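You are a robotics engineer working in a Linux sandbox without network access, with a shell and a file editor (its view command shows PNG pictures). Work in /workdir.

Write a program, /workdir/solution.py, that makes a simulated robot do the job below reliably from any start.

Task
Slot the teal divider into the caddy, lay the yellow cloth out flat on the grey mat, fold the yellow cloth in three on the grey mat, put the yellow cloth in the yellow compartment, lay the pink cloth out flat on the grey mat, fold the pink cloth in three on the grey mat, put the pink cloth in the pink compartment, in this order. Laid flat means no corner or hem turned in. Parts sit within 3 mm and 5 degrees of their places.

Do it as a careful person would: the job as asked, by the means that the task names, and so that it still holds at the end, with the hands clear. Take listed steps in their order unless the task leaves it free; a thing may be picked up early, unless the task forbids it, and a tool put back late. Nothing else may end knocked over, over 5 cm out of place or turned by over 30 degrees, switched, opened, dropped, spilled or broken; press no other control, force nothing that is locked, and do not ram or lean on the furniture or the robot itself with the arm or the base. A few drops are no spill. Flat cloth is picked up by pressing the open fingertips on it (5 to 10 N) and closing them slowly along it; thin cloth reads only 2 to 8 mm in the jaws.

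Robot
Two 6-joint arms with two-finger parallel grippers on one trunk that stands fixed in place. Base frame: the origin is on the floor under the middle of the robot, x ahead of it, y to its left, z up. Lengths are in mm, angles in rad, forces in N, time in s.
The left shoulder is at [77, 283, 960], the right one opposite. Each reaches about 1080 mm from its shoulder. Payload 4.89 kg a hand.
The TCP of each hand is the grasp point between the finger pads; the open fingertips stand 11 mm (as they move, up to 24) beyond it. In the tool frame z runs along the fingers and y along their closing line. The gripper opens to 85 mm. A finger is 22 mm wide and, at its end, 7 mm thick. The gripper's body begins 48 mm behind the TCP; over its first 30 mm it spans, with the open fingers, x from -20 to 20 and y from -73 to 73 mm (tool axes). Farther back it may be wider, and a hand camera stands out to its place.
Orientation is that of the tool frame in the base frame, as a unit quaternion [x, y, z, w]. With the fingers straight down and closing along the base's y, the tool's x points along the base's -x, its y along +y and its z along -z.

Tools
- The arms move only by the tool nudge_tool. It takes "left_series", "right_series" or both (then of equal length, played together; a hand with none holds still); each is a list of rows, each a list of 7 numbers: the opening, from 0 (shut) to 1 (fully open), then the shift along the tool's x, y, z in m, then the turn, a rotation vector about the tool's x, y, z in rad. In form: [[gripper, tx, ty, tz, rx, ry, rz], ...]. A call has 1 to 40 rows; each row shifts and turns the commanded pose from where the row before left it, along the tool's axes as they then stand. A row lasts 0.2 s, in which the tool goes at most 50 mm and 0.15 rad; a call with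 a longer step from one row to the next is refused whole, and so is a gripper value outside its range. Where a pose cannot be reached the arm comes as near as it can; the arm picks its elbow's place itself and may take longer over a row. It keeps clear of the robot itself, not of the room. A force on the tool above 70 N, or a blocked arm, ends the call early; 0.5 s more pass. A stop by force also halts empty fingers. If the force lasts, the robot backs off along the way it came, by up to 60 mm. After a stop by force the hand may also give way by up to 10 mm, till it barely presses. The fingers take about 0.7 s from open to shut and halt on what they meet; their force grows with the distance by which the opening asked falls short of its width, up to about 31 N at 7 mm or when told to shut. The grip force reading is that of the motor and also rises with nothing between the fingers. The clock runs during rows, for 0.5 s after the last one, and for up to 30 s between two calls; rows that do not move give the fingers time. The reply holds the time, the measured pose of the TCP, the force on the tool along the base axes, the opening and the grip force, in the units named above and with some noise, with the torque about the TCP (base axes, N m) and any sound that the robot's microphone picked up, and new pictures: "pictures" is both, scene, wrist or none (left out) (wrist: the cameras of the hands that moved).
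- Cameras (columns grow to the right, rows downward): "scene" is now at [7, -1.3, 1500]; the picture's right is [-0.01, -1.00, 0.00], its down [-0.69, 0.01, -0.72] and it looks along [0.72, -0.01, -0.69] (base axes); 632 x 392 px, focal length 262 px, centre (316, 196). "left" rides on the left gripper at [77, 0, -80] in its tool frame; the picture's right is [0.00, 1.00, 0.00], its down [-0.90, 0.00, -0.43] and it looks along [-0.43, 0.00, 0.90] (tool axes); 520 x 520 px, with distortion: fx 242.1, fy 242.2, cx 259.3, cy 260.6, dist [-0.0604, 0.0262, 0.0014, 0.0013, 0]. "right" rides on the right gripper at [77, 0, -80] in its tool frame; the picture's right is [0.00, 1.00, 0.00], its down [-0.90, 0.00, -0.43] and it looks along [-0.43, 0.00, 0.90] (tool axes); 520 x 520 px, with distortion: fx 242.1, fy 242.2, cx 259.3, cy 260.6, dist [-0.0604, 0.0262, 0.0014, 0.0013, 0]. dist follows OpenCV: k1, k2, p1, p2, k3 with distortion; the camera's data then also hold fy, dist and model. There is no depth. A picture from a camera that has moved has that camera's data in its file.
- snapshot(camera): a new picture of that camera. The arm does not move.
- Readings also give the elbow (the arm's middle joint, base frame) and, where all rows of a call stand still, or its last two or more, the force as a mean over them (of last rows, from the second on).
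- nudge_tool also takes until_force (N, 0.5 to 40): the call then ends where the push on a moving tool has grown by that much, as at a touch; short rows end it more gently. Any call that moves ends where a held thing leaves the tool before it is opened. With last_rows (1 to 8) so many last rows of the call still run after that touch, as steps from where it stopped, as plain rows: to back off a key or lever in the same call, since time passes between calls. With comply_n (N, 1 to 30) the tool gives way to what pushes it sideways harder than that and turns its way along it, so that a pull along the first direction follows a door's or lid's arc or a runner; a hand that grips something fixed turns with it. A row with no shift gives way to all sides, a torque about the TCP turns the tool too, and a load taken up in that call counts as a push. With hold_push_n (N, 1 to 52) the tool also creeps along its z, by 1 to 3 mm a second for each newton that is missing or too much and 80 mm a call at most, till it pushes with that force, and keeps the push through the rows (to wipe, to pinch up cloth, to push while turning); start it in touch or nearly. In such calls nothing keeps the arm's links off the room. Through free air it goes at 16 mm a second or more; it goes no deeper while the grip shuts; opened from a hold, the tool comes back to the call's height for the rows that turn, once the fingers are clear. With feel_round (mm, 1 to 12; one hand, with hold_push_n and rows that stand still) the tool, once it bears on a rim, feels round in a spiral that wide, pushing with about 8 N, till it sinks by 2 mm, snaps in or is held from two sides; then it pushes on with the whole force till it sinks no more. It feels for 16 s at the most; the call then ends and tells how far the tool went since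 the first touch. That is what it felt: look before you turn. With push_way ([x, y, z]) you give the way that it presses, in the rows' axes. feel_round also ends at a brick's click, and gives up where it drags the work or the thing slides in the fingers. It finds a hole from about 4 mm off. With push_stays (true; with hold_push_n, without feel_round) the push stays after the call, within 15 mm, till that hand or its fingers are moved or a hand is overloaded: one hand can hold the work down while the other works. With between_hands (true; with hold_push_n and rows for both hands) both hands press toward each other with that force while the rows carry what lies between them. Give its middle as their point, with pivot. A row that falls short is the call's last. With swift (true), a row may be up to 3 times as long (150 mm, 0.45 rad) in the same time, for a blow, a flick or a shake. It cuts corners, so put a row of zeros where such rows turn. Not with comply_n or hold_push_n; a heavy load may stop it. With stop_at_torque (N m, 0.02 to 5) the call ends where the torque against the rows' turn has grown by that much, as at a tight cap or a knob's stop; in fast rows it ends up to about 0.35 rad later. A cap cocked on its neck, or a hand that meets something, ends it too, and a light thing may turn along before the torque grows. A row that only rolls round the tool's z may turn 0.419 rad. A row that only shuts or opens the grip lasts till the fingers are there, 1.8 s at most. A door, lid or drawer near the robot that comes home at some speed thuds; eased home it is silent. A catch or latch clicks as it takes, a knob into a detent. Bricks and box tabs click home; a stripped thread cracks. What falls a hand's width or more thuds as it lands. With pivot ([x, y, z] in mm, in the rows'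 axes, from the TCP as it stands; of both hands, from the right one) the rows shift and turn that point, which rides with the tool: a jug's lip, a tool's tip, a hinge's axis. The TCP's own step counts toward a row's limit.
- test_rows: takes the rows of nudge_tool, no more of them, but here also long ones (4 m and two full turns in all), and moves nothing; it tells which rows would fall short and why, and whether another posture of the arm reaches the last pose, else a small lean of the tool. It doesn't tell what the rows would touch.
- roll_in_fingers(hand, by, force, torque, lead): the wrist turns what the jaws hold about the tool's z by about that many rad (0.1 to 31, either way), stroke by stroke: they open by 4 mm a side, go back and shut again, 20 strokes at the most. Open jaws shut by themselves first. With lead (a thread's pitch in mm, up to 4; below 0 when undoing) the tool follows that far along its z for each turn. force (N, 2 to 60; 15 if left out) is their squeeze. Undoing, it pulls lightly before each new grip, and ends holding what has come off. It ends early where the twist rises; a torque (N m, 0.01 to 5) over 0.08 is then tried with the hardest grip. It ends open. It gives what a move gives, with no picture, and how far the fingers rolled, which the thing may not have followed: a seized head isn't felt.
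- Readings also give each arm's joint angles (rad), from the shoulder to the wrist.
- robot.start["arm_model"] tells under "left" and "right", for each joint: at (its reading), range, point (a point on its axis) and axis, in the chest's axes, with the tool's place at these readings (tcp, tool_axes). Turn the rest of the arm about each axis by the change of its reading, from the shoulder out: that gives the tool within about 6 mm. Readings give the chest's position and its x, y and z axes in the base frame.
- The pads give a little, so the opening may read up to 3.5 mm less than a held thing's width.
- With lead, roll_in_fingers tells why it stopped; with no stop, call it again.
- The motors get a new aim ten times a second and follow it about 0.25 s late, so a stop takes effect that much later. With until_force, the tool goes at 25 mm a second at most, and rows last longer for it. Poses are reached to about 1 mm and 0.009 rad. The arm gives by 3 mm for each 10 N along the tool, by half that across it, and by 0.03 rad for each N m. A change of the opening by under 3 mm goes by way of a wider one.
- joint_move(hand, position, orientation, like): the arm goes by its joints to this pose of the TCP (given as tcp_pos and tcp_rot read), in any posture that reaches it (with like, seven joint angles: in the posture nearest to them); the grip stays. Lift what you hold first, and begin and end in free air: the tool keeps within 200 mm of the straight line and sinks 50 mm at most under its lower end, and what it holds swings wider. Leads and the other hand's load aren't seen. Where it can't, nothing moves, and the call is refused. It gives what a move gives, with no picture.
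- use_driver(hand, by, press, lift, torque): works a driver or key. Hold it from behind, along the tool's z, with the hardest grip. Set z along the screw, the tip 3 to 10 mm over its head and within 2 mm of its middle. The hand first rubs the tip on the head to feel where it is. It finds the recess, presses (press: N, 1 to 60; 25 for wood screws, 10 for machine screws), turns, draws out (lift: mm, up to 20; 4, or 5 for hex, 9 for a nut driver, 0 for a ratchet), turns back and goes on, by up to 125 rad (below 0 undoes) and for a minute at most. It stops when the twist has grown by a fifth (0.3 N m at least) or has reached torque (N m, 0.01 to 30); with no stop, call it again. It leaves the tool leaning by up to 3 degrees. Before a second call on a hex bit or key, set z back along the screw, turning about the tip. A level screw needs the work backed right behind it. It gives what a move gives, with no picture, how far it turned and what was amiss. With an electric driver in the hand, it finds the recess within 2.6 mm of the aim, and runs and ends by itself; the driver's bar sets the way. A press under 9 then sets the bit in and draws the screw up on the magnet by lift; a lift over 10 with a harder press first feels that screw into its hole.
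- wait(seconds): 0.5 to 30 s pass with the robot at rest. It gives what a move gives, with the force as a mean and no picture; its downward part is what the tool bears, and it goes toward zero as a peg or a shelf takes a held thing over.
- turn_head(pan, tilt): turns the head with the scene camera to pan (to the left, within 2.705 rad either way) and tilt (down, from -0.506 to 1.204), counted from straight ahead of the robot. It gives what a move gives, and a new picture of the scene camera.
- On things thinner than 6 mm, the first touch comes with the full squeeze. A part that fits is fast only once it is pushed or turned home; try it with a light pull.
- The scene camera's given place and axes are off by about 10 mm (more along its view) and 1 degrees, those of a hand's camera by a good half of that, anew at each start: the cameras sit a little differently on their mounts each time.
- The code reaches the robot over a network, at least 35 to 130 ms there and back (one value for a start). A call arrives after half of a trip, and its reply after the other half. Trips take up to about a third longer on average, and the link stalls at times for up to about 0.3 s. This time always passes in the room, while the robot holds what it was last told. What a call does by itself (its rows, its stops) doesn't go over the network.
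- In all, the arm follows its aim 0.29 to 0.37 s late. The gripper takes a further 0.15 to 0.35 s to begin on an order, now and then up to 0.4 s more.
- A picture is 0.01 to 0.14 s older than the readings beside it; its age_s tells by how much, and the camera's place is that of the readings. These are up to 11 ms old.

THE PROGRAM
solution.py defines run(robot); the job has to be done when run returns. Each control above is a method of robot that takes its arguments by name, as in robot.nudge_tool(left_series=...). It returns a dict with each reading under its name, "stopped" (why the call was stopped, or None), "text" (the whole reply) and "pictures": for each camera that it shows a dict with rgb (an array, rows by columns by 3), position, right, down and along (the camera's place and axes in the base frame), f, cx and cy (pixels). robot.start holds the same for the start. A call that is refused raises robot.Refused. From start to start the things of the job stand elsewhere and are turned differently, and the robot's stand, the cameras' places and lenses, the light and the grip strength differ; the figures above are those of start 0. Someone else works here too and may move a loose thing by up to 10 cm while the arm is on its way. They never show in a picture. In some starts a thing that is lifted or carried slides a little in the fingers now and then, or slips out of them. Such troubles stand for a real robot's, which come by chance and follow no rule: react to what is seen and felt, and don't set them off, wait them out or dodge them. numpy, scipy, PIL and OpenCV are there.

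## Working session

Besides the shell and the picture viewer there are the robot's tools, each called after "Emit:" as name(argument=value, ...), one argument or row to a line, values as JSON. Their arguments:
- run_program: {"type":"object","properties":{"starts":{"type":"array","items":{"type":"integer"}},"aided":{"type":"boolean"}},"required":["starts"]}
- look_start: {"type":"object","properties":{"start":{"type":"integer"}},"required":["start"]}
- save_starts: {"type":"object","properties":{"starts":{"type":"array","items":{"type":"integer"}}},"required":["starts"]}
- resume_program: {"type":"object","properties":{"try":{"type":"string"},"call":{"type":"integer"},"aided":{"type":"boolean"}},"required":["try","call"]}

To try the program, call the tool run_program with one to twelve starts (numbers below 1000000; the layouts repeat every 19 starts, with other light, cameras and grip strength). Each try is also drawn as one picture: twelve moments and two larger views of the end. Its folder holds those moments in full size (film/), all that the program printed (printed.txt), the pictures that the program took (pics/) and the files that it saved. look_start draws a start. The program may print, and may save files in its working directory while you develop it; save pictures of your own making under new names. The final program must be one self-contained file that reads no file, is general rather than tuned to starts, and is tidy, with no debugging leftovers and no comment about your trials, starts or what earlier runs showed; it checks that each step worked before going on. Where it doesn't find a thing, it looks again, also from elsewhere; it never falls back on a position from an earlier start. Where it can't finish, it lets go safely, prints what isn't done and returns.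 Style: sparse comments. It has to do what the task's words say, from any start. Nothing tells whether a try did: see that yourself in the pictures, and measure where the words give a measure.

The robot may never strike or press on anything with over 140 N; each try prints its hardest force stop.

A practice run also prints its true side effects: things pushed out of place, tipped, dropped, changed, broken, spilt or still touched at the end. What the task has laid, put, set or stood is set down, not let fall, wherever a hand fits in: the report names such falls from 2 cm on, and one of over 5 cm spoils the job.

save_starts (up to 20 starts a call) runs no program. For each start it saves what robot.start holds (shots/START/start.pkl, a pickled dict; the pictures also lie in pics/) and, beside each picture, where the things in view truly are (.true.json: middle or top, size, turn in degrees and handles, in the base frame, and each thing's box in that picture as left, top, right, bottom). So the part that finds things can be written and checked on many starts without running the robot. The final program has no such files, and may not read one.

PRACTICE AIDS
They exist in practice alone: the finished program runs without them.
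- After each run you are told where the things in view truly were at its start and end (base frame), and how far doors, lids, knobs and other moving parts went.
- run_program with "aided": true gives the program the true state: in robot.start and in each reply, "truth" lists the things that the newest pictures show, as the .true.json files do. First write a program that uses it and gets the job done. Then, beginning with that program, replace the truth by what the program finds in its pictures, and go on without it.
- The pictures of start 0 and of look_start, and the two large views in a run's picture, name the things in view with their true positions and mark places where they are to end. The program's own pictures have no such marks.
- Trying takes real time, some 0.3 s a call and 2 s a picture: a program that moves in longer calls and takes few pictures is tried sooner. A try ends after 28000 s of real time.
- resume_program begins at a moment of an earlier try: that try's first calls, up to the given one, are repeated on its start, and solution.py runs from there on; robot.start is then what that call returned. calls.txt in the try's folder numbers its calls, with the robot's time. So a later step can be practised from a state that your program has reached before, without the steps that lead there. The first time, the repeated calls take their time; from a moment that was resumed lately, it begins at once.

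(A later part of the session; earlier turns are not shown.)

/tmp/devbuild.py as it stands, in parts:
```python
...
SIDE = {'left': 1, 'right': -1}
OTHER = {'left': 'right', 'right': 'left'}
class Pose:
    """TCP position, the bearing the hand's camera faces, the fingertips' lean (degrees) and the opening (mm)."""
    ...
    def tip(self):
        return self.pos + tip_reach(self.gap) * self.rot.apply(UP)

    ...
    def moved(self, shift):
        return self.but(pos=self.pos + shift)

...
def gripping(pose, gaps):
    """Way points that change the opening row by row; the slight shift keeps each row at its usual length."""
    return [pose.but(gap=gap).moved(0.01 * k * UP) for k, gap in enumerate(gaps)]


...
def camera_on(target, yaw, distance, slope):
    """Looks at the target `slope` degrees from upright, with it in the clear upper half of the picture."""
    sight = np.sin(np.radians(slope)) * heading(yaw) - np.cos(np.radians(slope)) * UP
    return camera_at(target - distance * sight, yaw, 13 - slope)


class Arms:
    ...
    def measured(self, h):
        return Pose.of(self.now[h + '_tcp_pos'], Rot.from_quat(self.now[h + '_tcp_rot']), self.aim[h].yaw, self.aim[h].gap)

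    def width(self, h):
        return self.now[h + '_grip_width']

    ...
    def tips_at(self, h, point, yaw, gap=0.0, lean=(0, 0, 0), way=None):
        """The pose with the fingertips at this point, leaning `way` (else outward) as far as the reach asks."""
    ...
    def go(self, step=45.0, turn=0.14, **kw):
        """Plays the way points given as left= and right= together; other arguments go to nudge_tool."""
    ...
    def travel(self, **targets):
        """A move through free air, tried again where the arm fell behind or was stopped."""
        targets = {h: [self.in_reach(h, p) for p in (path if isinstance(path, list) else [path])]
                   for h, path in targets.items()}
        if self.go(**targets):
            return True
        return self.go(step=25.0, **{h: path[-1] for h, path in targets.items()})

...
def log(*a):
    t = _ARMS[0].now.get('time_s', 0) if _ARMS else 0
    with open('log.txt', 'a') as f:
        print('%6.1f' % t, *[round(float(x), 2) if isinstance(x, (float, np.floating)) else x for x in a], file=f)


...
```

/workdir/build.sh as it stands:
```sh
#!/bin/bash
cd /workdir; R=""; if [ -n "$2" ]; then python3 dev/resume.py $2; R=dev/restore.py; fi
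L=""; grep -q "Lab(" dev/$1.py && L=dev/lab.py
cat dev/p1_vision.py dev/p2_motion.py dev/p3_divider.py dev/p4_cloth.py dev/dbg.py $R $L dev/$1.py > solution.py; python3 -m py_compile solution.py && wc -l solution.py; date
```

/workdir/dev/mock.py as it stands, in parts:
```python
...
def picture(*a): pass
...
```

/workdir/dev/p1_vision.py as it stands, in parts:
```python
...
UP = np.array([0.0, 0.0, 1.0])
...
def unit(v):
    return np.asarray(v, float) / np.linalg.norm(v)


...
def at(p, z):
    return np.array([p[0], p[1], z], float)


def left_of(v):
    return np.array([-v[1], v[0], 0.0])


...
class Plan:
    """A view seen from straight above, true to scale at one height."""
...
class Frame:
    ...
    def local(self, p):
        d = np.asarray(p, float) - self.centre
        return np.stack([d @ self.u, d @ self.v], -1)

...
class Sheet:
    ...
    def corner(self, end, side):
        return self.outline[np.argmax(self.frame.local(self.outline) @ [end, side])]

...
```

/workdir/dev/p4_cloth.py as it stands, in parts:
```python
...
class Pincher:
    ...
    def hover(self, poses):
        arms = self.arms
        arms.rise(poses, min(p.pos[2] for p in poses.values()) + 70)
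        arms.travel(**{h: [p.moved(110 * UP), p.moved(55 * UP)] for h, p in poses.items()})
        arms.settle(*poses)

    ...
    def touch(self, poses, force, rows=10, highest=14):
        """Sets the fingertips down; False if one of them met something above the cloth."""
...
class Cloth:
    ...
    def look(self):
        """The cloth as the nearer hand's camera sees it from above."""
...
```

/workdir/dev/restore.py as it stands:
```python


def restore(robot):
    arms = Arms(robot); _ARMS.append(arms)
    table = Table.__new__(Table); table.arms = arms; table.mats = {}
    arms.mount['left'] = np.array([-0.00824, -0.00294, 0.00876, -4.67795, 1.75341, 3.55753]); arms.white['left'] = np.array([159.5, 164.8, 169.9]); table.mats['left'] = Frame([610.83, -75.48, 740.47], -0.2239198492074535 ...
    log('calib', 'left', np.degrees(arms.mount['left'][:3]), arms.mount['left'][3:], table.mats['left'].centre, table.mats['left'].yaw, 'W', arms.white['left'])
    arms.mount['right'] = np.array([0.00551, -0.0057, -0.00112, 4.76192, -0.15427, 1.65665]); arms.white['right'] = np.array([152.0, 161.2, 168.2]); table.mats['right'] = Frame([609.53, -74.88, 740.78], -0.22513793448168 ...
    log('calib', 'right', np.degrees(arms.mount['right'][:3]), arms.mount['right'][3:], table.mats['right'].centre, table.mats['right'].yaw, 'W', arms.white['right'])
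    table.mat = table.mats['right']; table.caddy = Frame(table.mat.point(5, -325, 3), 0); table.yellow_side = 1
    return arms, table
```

View /workdir/v/check0.png

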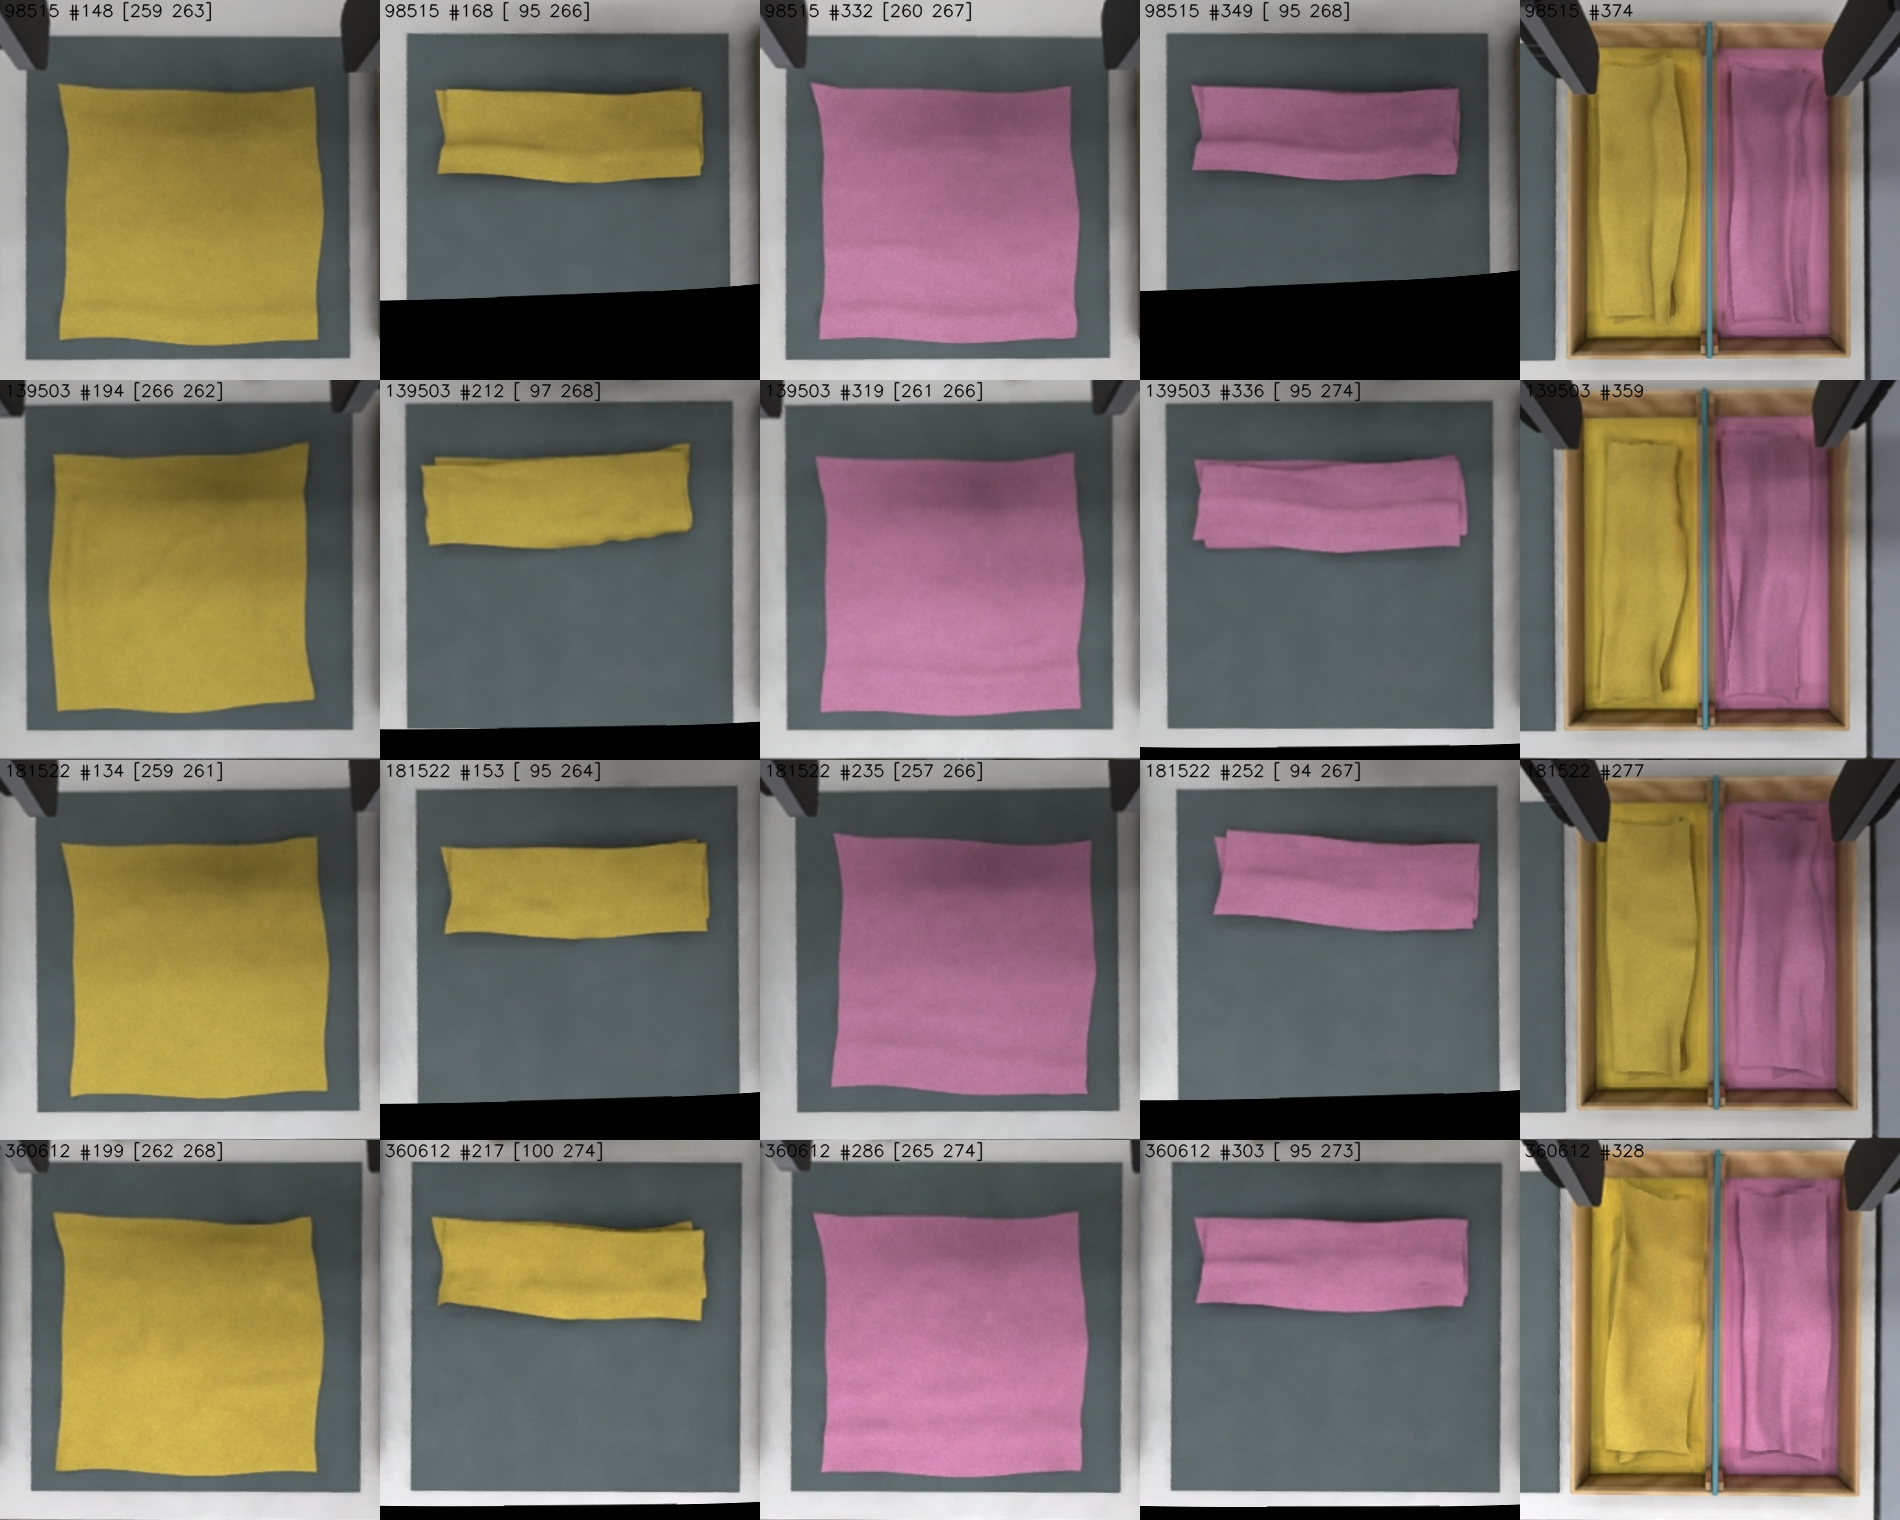

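View /workdir/v/check1.png

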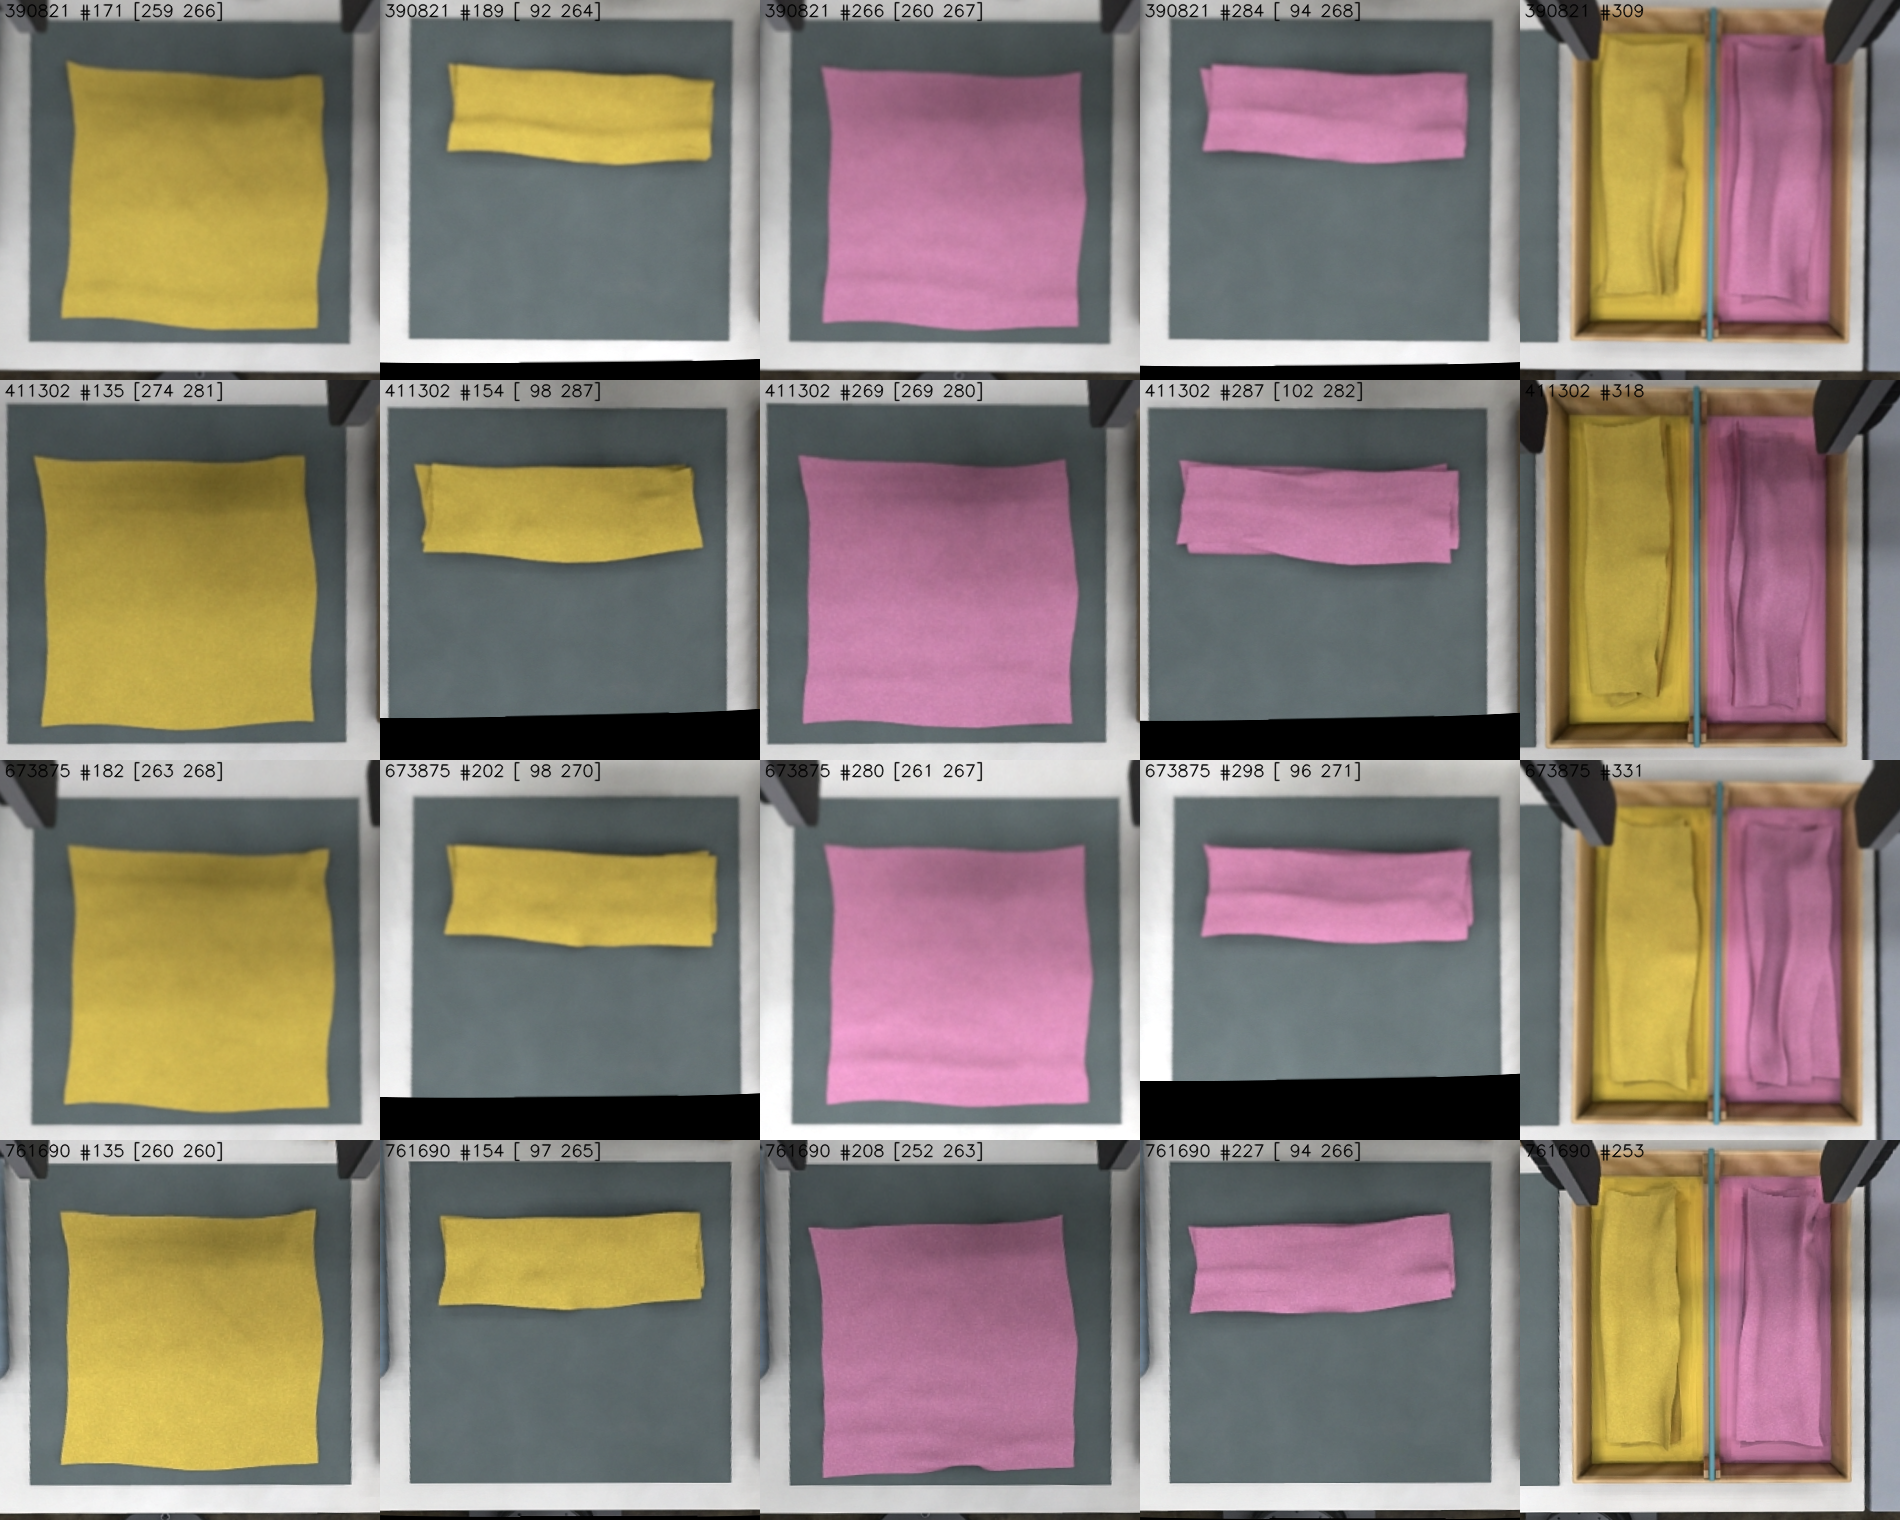

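View /workdir/v/check2.png

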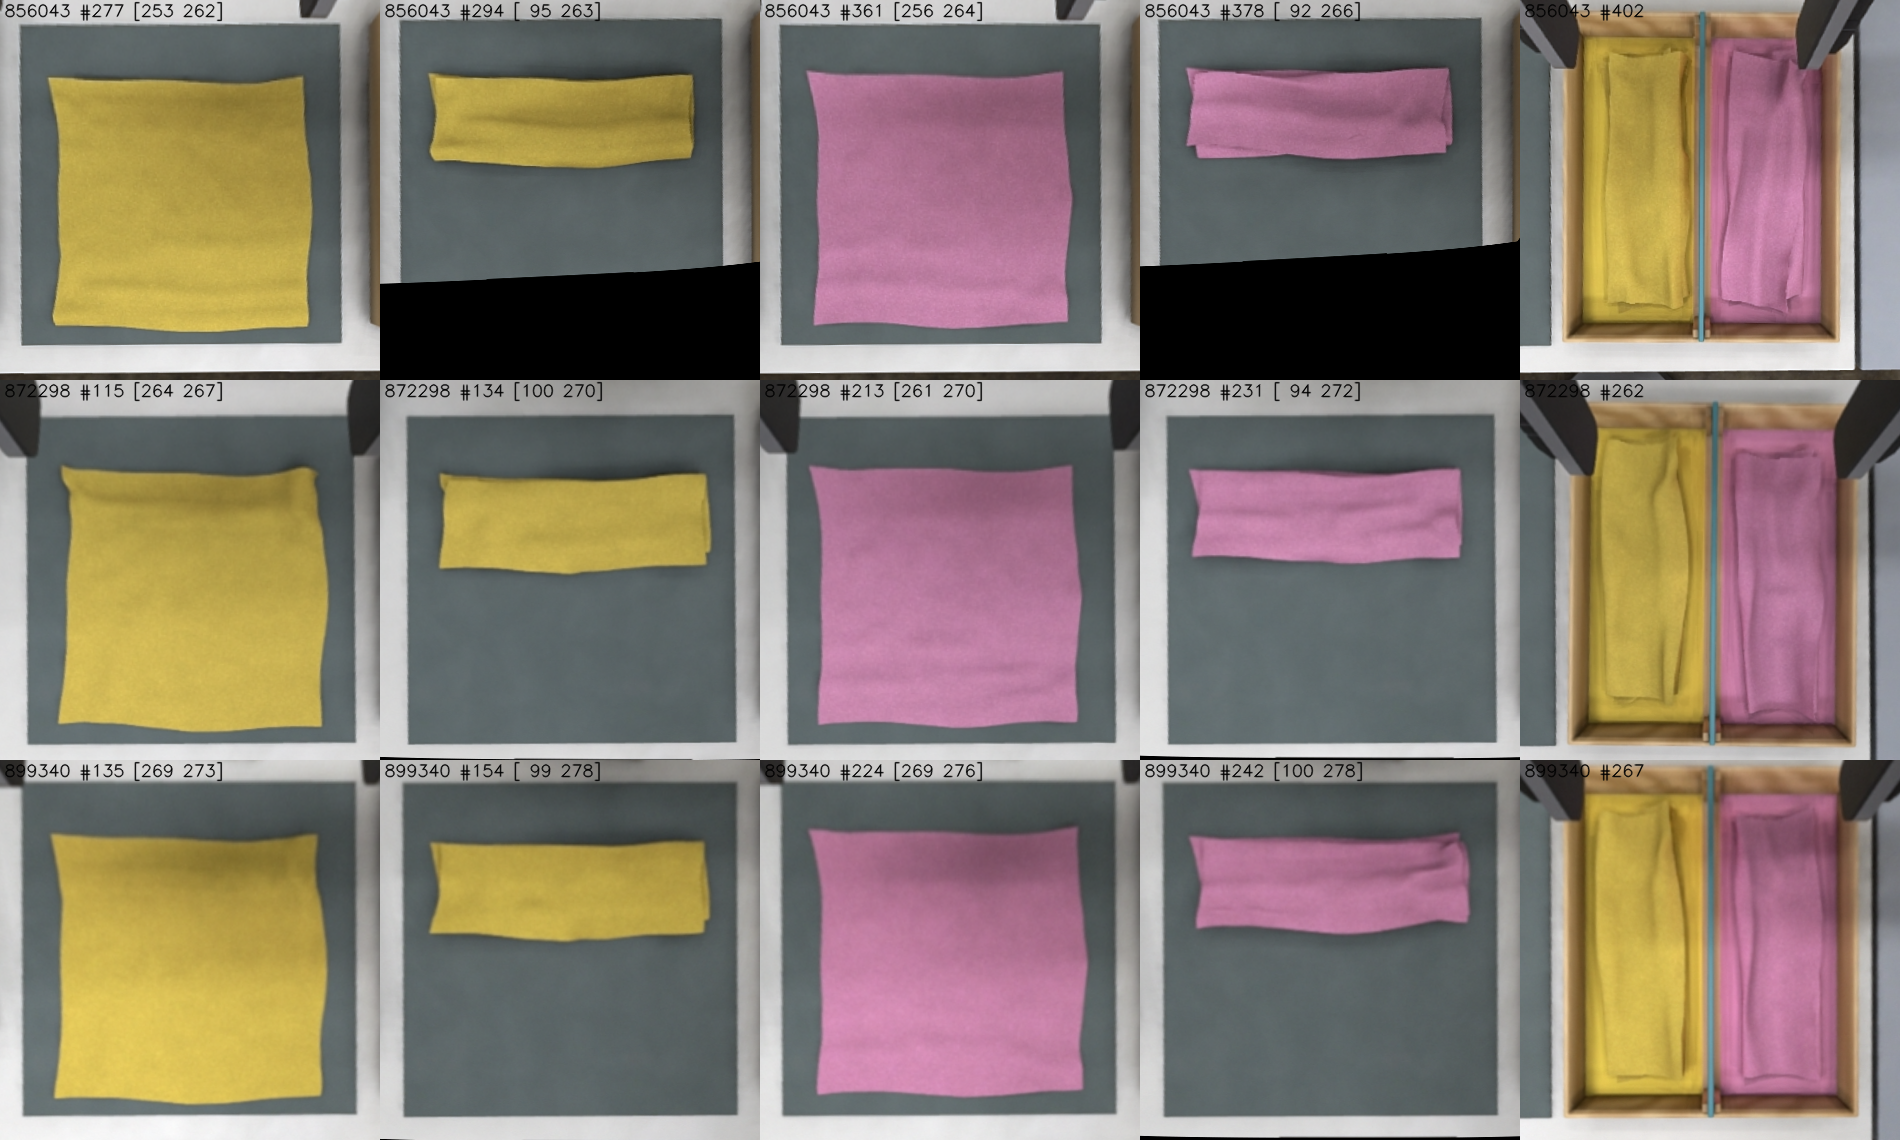

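Emit:
resume_program(
  try="049_start602696",
  call=215,
  aided=true,
)

```text
start 602696: the program ran to its end; ended at 517 s after 69 calls; force stops 0; side effects: none; picture: runs/050_start602696/film.png
truly, at the start (base frame, mm): caddy divider middle [843.0, -91.0, 768.0], turned -87.0 degrees; yellow cloth middle [616.0, 233.0, 756.0]; grey mat top [610.0, -75.0, 742.0], turned -90.0 degrees; yellow compartment top [615.0, -335.0, 745.0], turned -90.0 degrees; pink cloth middle [788.0, 262.0, 757.0]; pink compartment top [615.0, -465.0, 745.0], turned -90.0 degrees; cloth caddy middle [615.0, -400.0, 760.0], turned -90.0 degrees; wash tub middle [704.0, 250.0, 757.0], turned -81.0 degrees; ring cutter middle [665.0, 420.0, 750.0], turned -90.0 degrees; tin middle [565.0, 420.0, 749.0], turned -78.0 degrees; divider rest middle [843.0, -91.0, 749.0], turned -87.0 degrees; pink box right side middle [641.0, 518.0, 741.0], turned to 0.0 degrees (shut 90.0, open 0.0); pink box right front ear middle [539.0, 518.0, 741.0], turned to -0.0 degrees (shut 90.0, open 0.0)
truly, at the end (base frame, mm): caddy divider middle [620.0, -400.0, 767.0], turned 0.0 degrees; yellow cloth middle [707.0, 47.0, 745.0]; grey mat top [610.0, -75.0, 742.0], turned -90.0 degrees; pink cloth middle [786.0, 261.0, 757.0]; pink compartment top [620.0, -466.0, 745.0], turned -90.0 degrees; wash tub middle [704.0, 250.0, 757.0], turned -81.0 degrees; ring cutter middle [665.0, 420.0, 750.0], turned -90.0 degrees; tin middle [565.0, 420.0, 749.0], turned -78.0 degrees; divider rest middle [842.0, -91.0, 749.0], turned -87.0 degrees; pink box right side middle [641.0, 518.0, 741.0], turned to 0.0 degrees (shut 90.0, open 0.0); pink box right front ear middle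 [539.0, 518.0, 741.0], turned to -0.0 degrees (shut 90.0, open 0.0); pink box right back ear middle [743.0, 518.0, 741.0], turned to 0.0 degrees (shut 90.0, open 0.0); pink box middle [641.0, 630.0, 741.0], turned -90.0 degrees; pink box right lid wing middle [843.0, 529.0, 741.0], turned to 0.0 degrees (shut 90.0, open 0.0); pink box front wall middle [540.0, 630.0, 741.0], turned to -0.0 degrees (shut 90.0, open 0.0); pink box wall top middle [511.0, 630.0, 741.0], turned to -0.0 degrees (shut 90.0, open 0.0)
truly, parts that move: pink box right side turns from 90 (shut) to 0 (open) degrees: 0 at the start, 0 to 0 on the way, 0 at the end; pink box right front ear turns from 90 (shut) to 0 (open) degrees: -0 at the start, -0 to -0 on the way, -0 at the end; pink box inner wall turns from 90 (shut) to 0 (open) degrees: -0 at the start, -0 to -0 on the way, -0 at the end; pink box wall top turns from 90 (shut) to 0 (open) degrees: -0 at the start, -0 to -0 on the way, -0 at the end; pink box front wall turns from 90 (shut) to 0 (open) degrees: -0 at the start, -0 to -0 on the way, -0 at the end; pink box right back ear turns from 90 (shut) to 0 (open) degrees: 0 at the start, 0 to 0 on the way, 0 at the end; pink box right lid wing turns from 90 (shut) to 0 (open) degrees: 0 at the start, 0 to 0 on the way, 0 at the end; pink box back wall turns from 90 (shut) to 0 (open) degrees: -0 at the start, -0 to -0 on the way, -0 at the end
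```

```bash
cd /workdir && cat > dev/tops.py <<'EOF'
import sys,glob,cv2,numpy as np
fs=sorted(glob.glob(sys.argv[1]+'/top*.png')); W=int(sys.argv[2]) if len(sys.argv)>2 else 4; S=int(sys.argv[3]) if len(sys.argv)>3 else 300
t=[cv2.resize(cv2.imread(f),(S,S),interpolation=cv2.INTER_AREA) for f in fs]
for i,x in enumerate(t): cv2.putText(x,str(i+1),(4,16),0,0.6,(0,0,255),2)
while len(t)%W: t.append(0*t[0])
cv2.imwrite('/workdir/v/tops.png',np.vstack([np.hstack(t[i:i+W]) for i in range(0,len(t),W)]))
EOF
python3 dev/tops.py runs/050_start602696; cut -c1-250 runs/050_start602696/log.txt
```

```text
 403.4 calib left [-0.47 -0.17  0.5 ] [-4.68  1.75  3.56] [610.83 -75.48 740.47] -0.22 W [159.5 164.8 169.9]
 403.4 calib right [ 0.32 -0.33 -0.06] [ 4.76 -0.15  1.66] [609.53 -74.88 740.78] -0.23 W [152.  161.2 168.2]
 404.3 SHEET 1 [-21.   2.] 0 size [263. 267.] side 255 ang [98, 98, 143, 90] sides [253. 257. 239. 251.] top [(13.0, [1, 1, 4, 3])]
 414.9   apart 218.49
 414.9 crowded False
 426.4   touch [0.22 0.32] [(array([-0.4,  0.1,  2. ]), [0.0, -0.01, 0.02]), (array([-0.3, -0.2,  1.6]), [0.01, -0.02, 0.0])]
 428.3   wiping [-0.1 -1.5  1.2] 2.32
 430.3   wiping [-1.3 -1.3  4.1] 2.52
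 432.2   wiping [-2.6 -2.7  1.6] 2.42
 436.7 SHEET 5 [10. 32.] 0 size [250. 254.] side 236 ang [98, 98, 122, 90] sides [235. 241. 223. 243.] top [(21.0, [3, 1, 6, 4])]
 447.5   apart 212.3
 447.5 crowded False
 458.2   touch [0.22 0.22] [(array([-0.5,  0.4,  2.1]), [0.01, -0.01, -0.01]), (array([-0.5, -0.2,  2.7]), [0.02, 0.04, 0.01])]
 460.1   wiping [-0.9 -2.   3.1] 2.22
 462.1   wiping [-1.7 -3.3  2.3] 2.22
 464.0   wiping [-3.  -3.1  0.8] 0.72
 469.8 SHEET 9 [49. 76.] -1 size [252. 254.] side 235 ang [98, 98, 129, 88] sides [232. 243. 213. 249.] top [(19.0, [4, 1, 2, 4])]
 478.9   apart 202.82
 478.9 crowded False
 489.4   touch [0.12 0.12] [(array([-1. ,  0.5,  4.6]), [-0.02, 0.03, 0.0]), (array([-1.2, -0.5,  4.8]), [0.01, 0.05, 0.01])]
 491.3   wiping [-2. -1.  4.] 0.22
 493.3   wiping [-2.7 -3.3  5.8] 0.12
 495.2   wiping [-5.9 -6.   5.1] 0.32
 504.9 SHEET 13 [100. 120.] -8 size [236. 268.] side 224 ang [94, 102, 124, 88] sides [214. 214. 229. 243.] top [(18.0, [3, 4, 3, 4])]
```

View /workdir/v/tops.png

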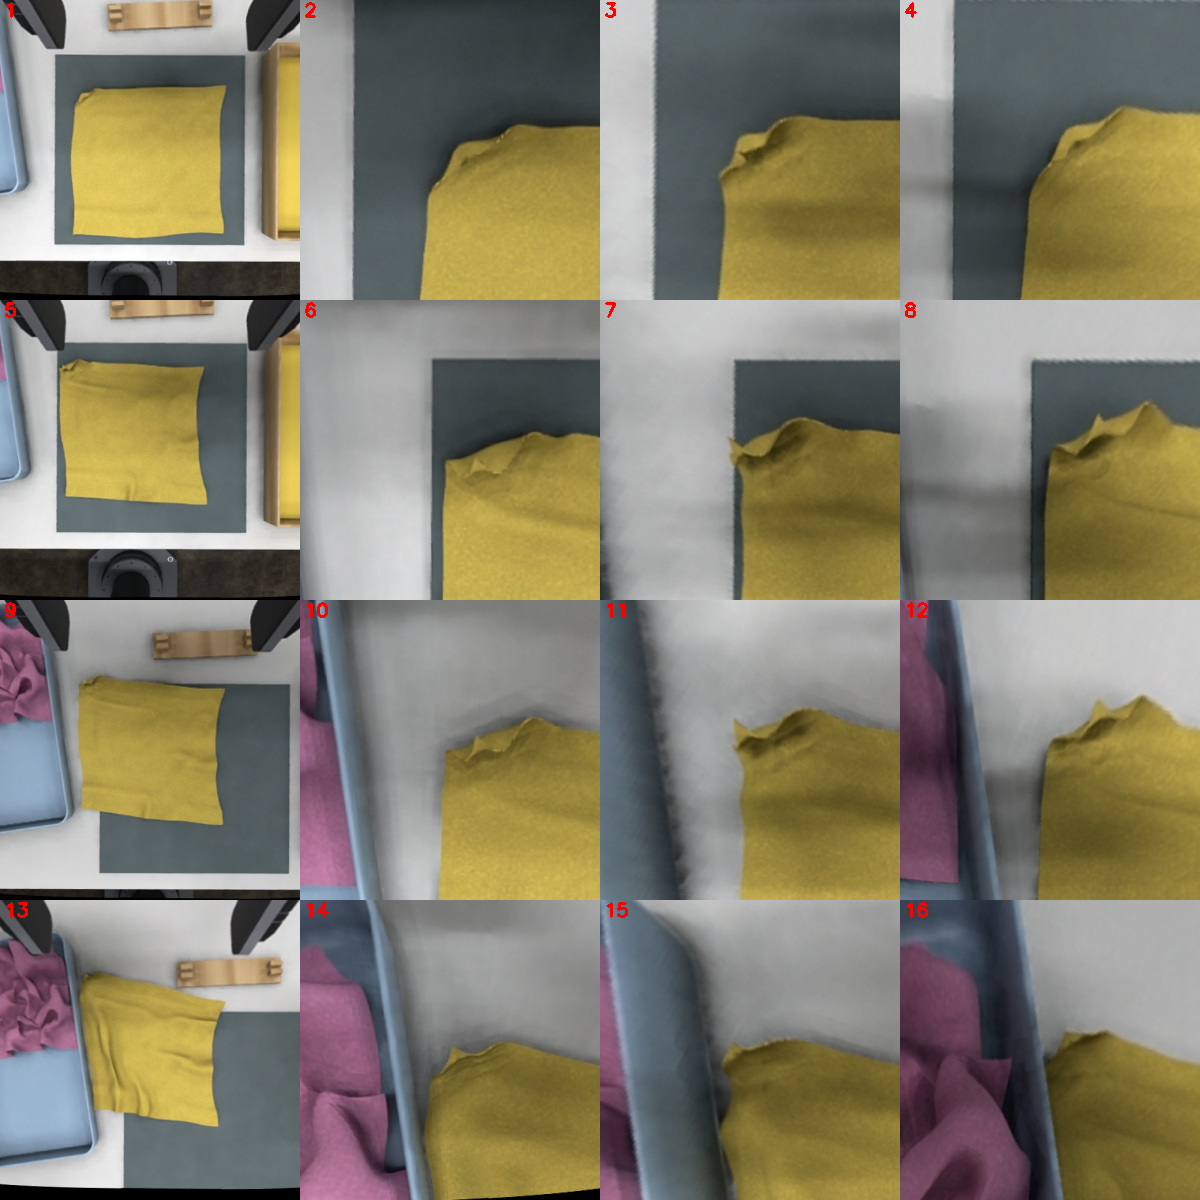

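```bash
cd /workdir && cat > dev/e30.py <<'EOF'


def closeup(cloth, point):
    arms, mat = cloth.arms, cloth.mat
    arms.travel(left=Pose(mat.point(0, 430, 260), arms.aim['left'].yaw), right=camera_on(point, 10, 170, 30))
    picture(Plan(arms.look('right'), point, 70, mat.z + 1, 0.35), 'close')


def stretch(self, sheet, end, side, turn, force, inset):
    arms, fingers, frame = self.arms, self.fingers, sheet.frame
    h = 'left' if side > 0 else 'right'
    point = at(sheet.corner(end, side) - inset[0] * end * frame.u - inset[1] * side * frame.v, self.mat.z + 2)
    pose = fingers.pose(h, point, frame.yaw + turn, 0)
    arms.travel(**{OTHER[h]: Pose(self.mat.point(-60, -230 * SIDE[h], 250), arms.aim[OTHER[h]].yaw)})
    fingers.hover({h: pose})
    if fingers.touch({h: pose}, force, 8):
        for gaps in (range(3, 25, 3), range(27, 52, 3)):
            arms.go(**{h: gripping(arms.aim[h], gaps)}, hold_push_n=force)
            log('  stretched', arms.force(h), arms.width(h), arms.measured(h).tip[2] - self.mat.z)
    arms.go(**{h: arms.aim[h].moved(70 * UP)}, step=25)


def run(robot):
    arms, table = restore(robot)
    cloth = Cloth(table, 'yellow'); cloth.place = table.mat.centre
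    sheet = cloth.look()
    c = (1, 1)
    closeup(cloth, sheet.corner(*c))
    for turn, force, inset in ((-45, 10, (7, 7)), (0, 10, (8, 14)), (-90, 10, (12, 10)), (-45, 16, (7, 7))):
        stretch(cloth, sheet, *c, turn, force, inset)
        sheet = cloth.look()
        closeup(cloth, sheet.corner(*c))
EOF
./build.sh e30 049_start602696
```

```text
1811 solution.py
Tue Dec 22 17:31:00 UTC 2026
```

Emit:
resume_program(
  try="049_start602696",
  call=215,
  aided=true,
)

```text
start 602696: the program ran to its end; ended at 583 s after 61 calls; force stops 0; side effects: none; picture: runs/051_start602696/film.png
truly, at the start (base frame, mm): caddy divider middle [843.0, -91.0, 768.0], turned -87.0 degrees; yellow cloth middle [616.0, 233.0, 756.0]; grey mat top [610.0, -75.0, 742.0], turned -90.0 degrees; yellow compartment top [615.0, -335.0, 745.0], turned -90.0 degrees; pink cloth middle [788.0, 262.0, 757.0]; pink compartment top [615.0, -465.0, 745.0], turned -90.0 degrees; cloth caddy middle [615.0, -400.0, 760.0], turned -90.0 degrees; wash tub middle [704.0, 250.0, 757.0], turned -81.0 degrees; ring cutter middle [665.0, 420.0, 750.0], turned -90.0 degrees; tin middle [565.0, 420.0, 749.0], turned -78.0 degrees; divider rest middle [843.0, -91.0, 749.0], turned -87.0 degrees; pink box right side middle [641.0, 518.0, 741.0], turned to 0.0 degrees (shut 90.0, open 0.0); pink box right front ear middle [539.0, 518.0, 741.0], turned to -0.0 degrees (shut 90.0, open 0.0)
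truly, at the end (base frame, mm): caddy divider middle [620.0, -400.0, 767.0], turned 0.0 degrees; yellow cloth middle [591.0, -71.0, 744.0]; grey mat top [610.0, -75.0, 742.0], turned -90.0 degrees; pink cloth middle [786.0, 261.0, 757.0]; wash tub middle [704.0, 250.0, 757.0], turned -81.0 degrees; divider rest middle [842.0, -91.0, 749.0], turned -87.0 degrees; ring cutter middle [665.0, 420.0, 750.0], turned -90.0 degrees; tin middle [565.0, 420.0, 749.0], turned -78.0 degrees; pink box right side middle [641.0, 518.0, 741.0], turned to 0.0 degrees (shut 90.0, open 0.0); pink box right front ear middle [539.0, 518.0, 741.0], turned to -0.0 degrees (shut 90.0, open 0.0); pink box right back ear middle [743.0, 518.0, 741.0], turned to 0.0 degrees (shut 90.0, open 0.0); pink box middle [641.0, 630.0, 741.0], turned -90.0 degrees; pink box front wall middle [540.0, 630.0, 741.0], turned to -0.0 degrees (shut 90.0, open 0.0); pink box right lid wing middle [843.0, 529.0, 741.0], turned to 0.0 degrees (shut 90.0, open 0.0); pink box wall top middle [511.0, 630.0, 741.0], turned to -0.0 degrees (shut 90.0, open 0.0); pink box inner wall middle [483.0, 630.0, 741.0], turned to -0.0 degrees (shut 90.0, open 0.0)
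truly, parts that move: pink box right side turns from 90 (shut) to 0 (open) degrees: 0 at the start, 0 to 0 on the way, 0 at the end; pink box right front ear turns from 90 (shut) to 0 (open) degrees: -0 at the start, -0 to -0 on the way, -0 at the end; pink box right back ear turns from 90 (shut) to 0 (open) degrees: 0 at the start, 0 to 0 on the way, 0 at the end; pink box front wall turns from 90 (shut) to 0 (open) degrees: -0 at the start, -0 to -0 on the way, -0 at the end; pink box wall top turns from 90 (shut) to 0 (open) degrees: -0 at the start, -0 to -0 on the way, -0 at the end; pink box right lid wing turns from 90 (shut) to 0 (open) degrees: 0 at the start, 0 to 0 on the way, 0 at the end; pink box inner wall turns from 90 (shut) to 0 (open) degrees: -0 at the start, -0 to -0 on the way, -0 at the end
```

```bash
cd /workdir && python3 dev/tops.py runs/051_start602696 6 ; cut -c1-250 runs/051_start602696/log.txt
```

```text
 403.4 calib left [-0.47 -0.17  0.5 ] [-4.68  1.75  3.56] [610.83 -75.48 740.47] -0.22 W [159.5 164.8 169.9]
 403.4 calib right [ 0.32 -0.33 -0.06] [ 4.76 -0.15  1.66] [609.53 -74.88 740.78] -0.23 W [152.  161.2 168.2]
 404.3 SHEET 1 [-21.   2.] 1 size [262. 269.] side 255 ang [102, 98, 133, 90] sides [252. 257. 243. 247.] top [(13.0, [2, 1, 4, 3])]
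 419.2   touch [1.02] [(array([-1. ,  0.9,  9. ]), [-0.02, 0.0, -0.02])]
 423.8   stretched [0.41 0.38 8.83] 26.8 1.52
 427.6   stretched [-1.19  1.12  8.27] 53.0 1.52
 434.8 SHEET 3 [-21.   3.] 0 size [263. 268.] side 253 ang [98, 98, 135, 90] sides [254. 257. 219. 260.] top [(10.0, [2, 1, 2, 4])]
 448.9   touch [0.62] [(array([-2.6,  1.3,  8.9]), [0.02, 0.04, 0.0])]
 452.9   stretched [-1.29  0.39  8.57] 25.7 1.22
 479.6   stretched [-1.64  1.53  9.55] 59.2 -6.08
 480.9    stopped: stopped in row 3 (left hand): the held thing left the tool; the commanded pose is now the measured one
 484.3 SHEET 5 [-21.   2.] 0 size [263. 267.] side 253 ang [98, 98, 137, 90] sides [253. 258. 215. 260.] top [(11.0, [2, 1, 2, 4])]
 500.0   touch [0.22] [(array([-2.2,  1.2,  8.8]), [0.03, 0.05, -0.02])]
 503.1   stretched [-0.28  0.72  8.88] 27.6 0.52
 511.4   stretched [-1.24  0.25  9.46] 52.7 2.22
 516.8 SHEET 7 [-20.   3.] 0 size [261. 269.] side 254 ang [98, 98, 131, 95] sides [253. 258. 229. 257.] top [(18.0, [2, 1, 1, 4])]
 533.7   touch [0.42] [(array([-2.4,  2.2, 13.8]), [-0.01, -0.03, 0.02])]
 551.2   stretched [-2.51  2.39 15.71] 31.0 -1.88
 573.6   stretched [-2.25  1.9  15.87] 56.0 -0.38
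 579.6 SHEET 9 [-19.   3.] 0 size [262. 269.] side 254 ang [98, 98, 131, 90] sides [253. 259. 225. 256.] top [(14.0, [2, 1, 2, 3])]
```

View /workdir/v/tops.png

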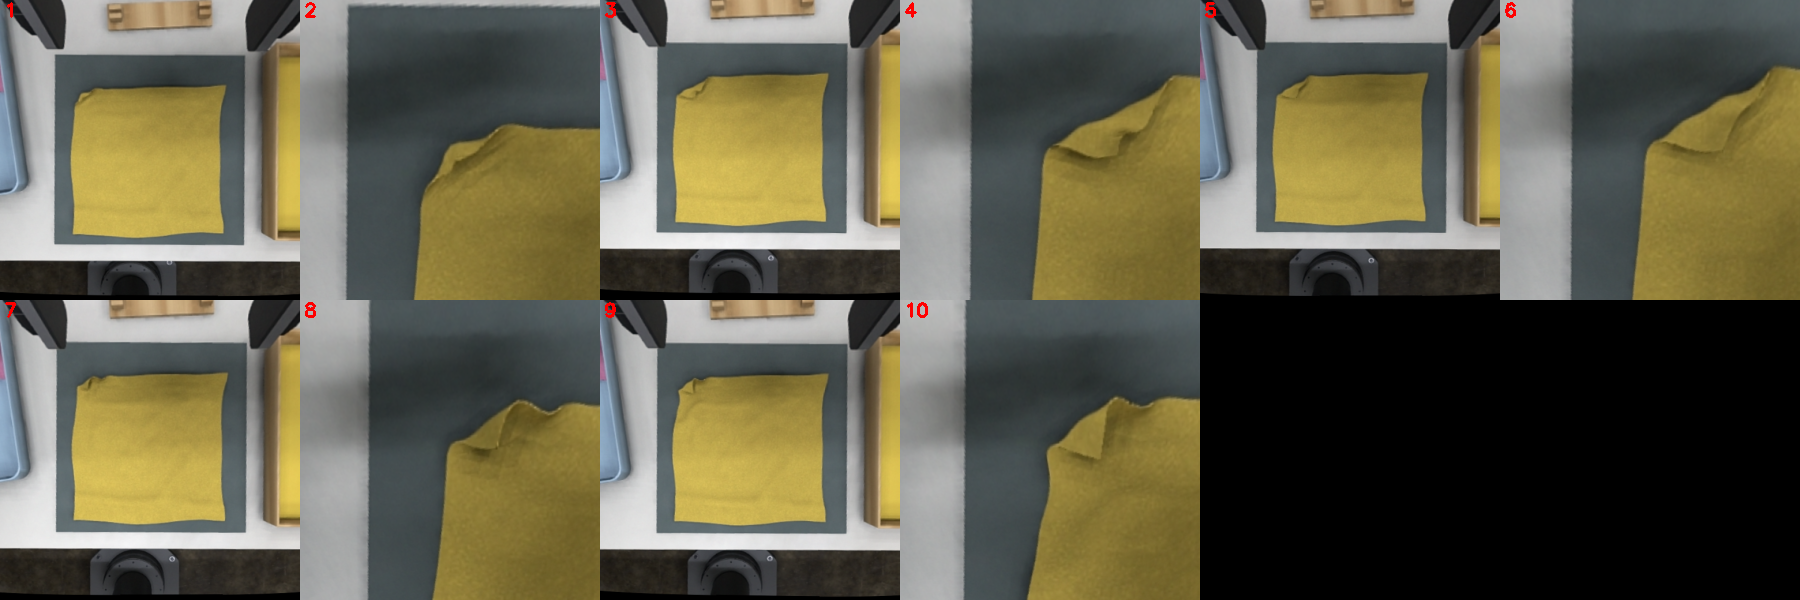

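```bash
cd /workdir && cat > dev/e30.py <<'EOF'


def closeup(cloth, point):
    arms, mat = cloth.arms, cloth.mat
    arms.travel(left=Pose(mat.point(0, 430, 260), arms.aim['left'].yaw), right=camera_on(point, 10, 170, 30))
    picture(Plan(arms.look('right'), point, 70, mat.z + 1, 0.35), 'close')


def iron(self, sheet, end, side, force, aside):
    arms, fingers, frame = self.arms, self.fingers, sheet.frame
    h = 'left' if side > 0 else 'right'
    way = unit(end * frame.u + side * frame.v)
    corner = sheet.corner(end, -side) + sheet.corner(-end, side) - sheet.corner(-end, -side)
    log('  corner', frame.local(corner), frame.local(sheet.corner(end, side)))
    pose = arms.tips_at(h, at(corner - 66 * way + aside * left_of(way), self.mat.z + 2), frame.yaw - 90 * SIDE[h])
    arms.travel(**{OTHER[h]: Pose(self.mat.point(-60, -230 * SIDE[h], 250), arms.aim[OTHER[h]].yaw)})
    fingers.hover({h: pose})
    if fingers.touch({h: pose}, force, 8):
        down, up = arms.aim[h], 2.5 + 0.3 * force
        for part in (range(0, 30, 6), range(30, 60, 6)):
            arms.go(**{h: [down.moved(s * way + z * UP) for k in part for s, z in ((k, up), (k + 3, up), (k + 6, up), (k + 6, 0), (k + 6, -0.01), (k + 6, 0))]})
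            log('  ironed', arms.force(h), arms.width(h), arms.measured(h).tip[2] - self.mat.z)
    arms.go(**{h: arms.aim[h].moved(70 * UP)}, step=25)


def run(robot):
    arms, table = restore(robot)
    cloth = Cloth(table, 'yellow'); cloth.place = table.mat.centre
    sheet = cloth.look()
    c = (1, 1)
    closeup(cloth, sheet.corner(*c))
    for force, aside in ((6, 0), (6, -15), (10, 12)):
        iron(cloth, sheet, *c, force, aside)
        sheet = cloth.look()
        closeup(cloth, sheet.corner(*c))
EOF
./build.sh e30 049_start602696
```

```text
1814 solution.py
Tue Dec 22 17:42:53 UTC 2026
```

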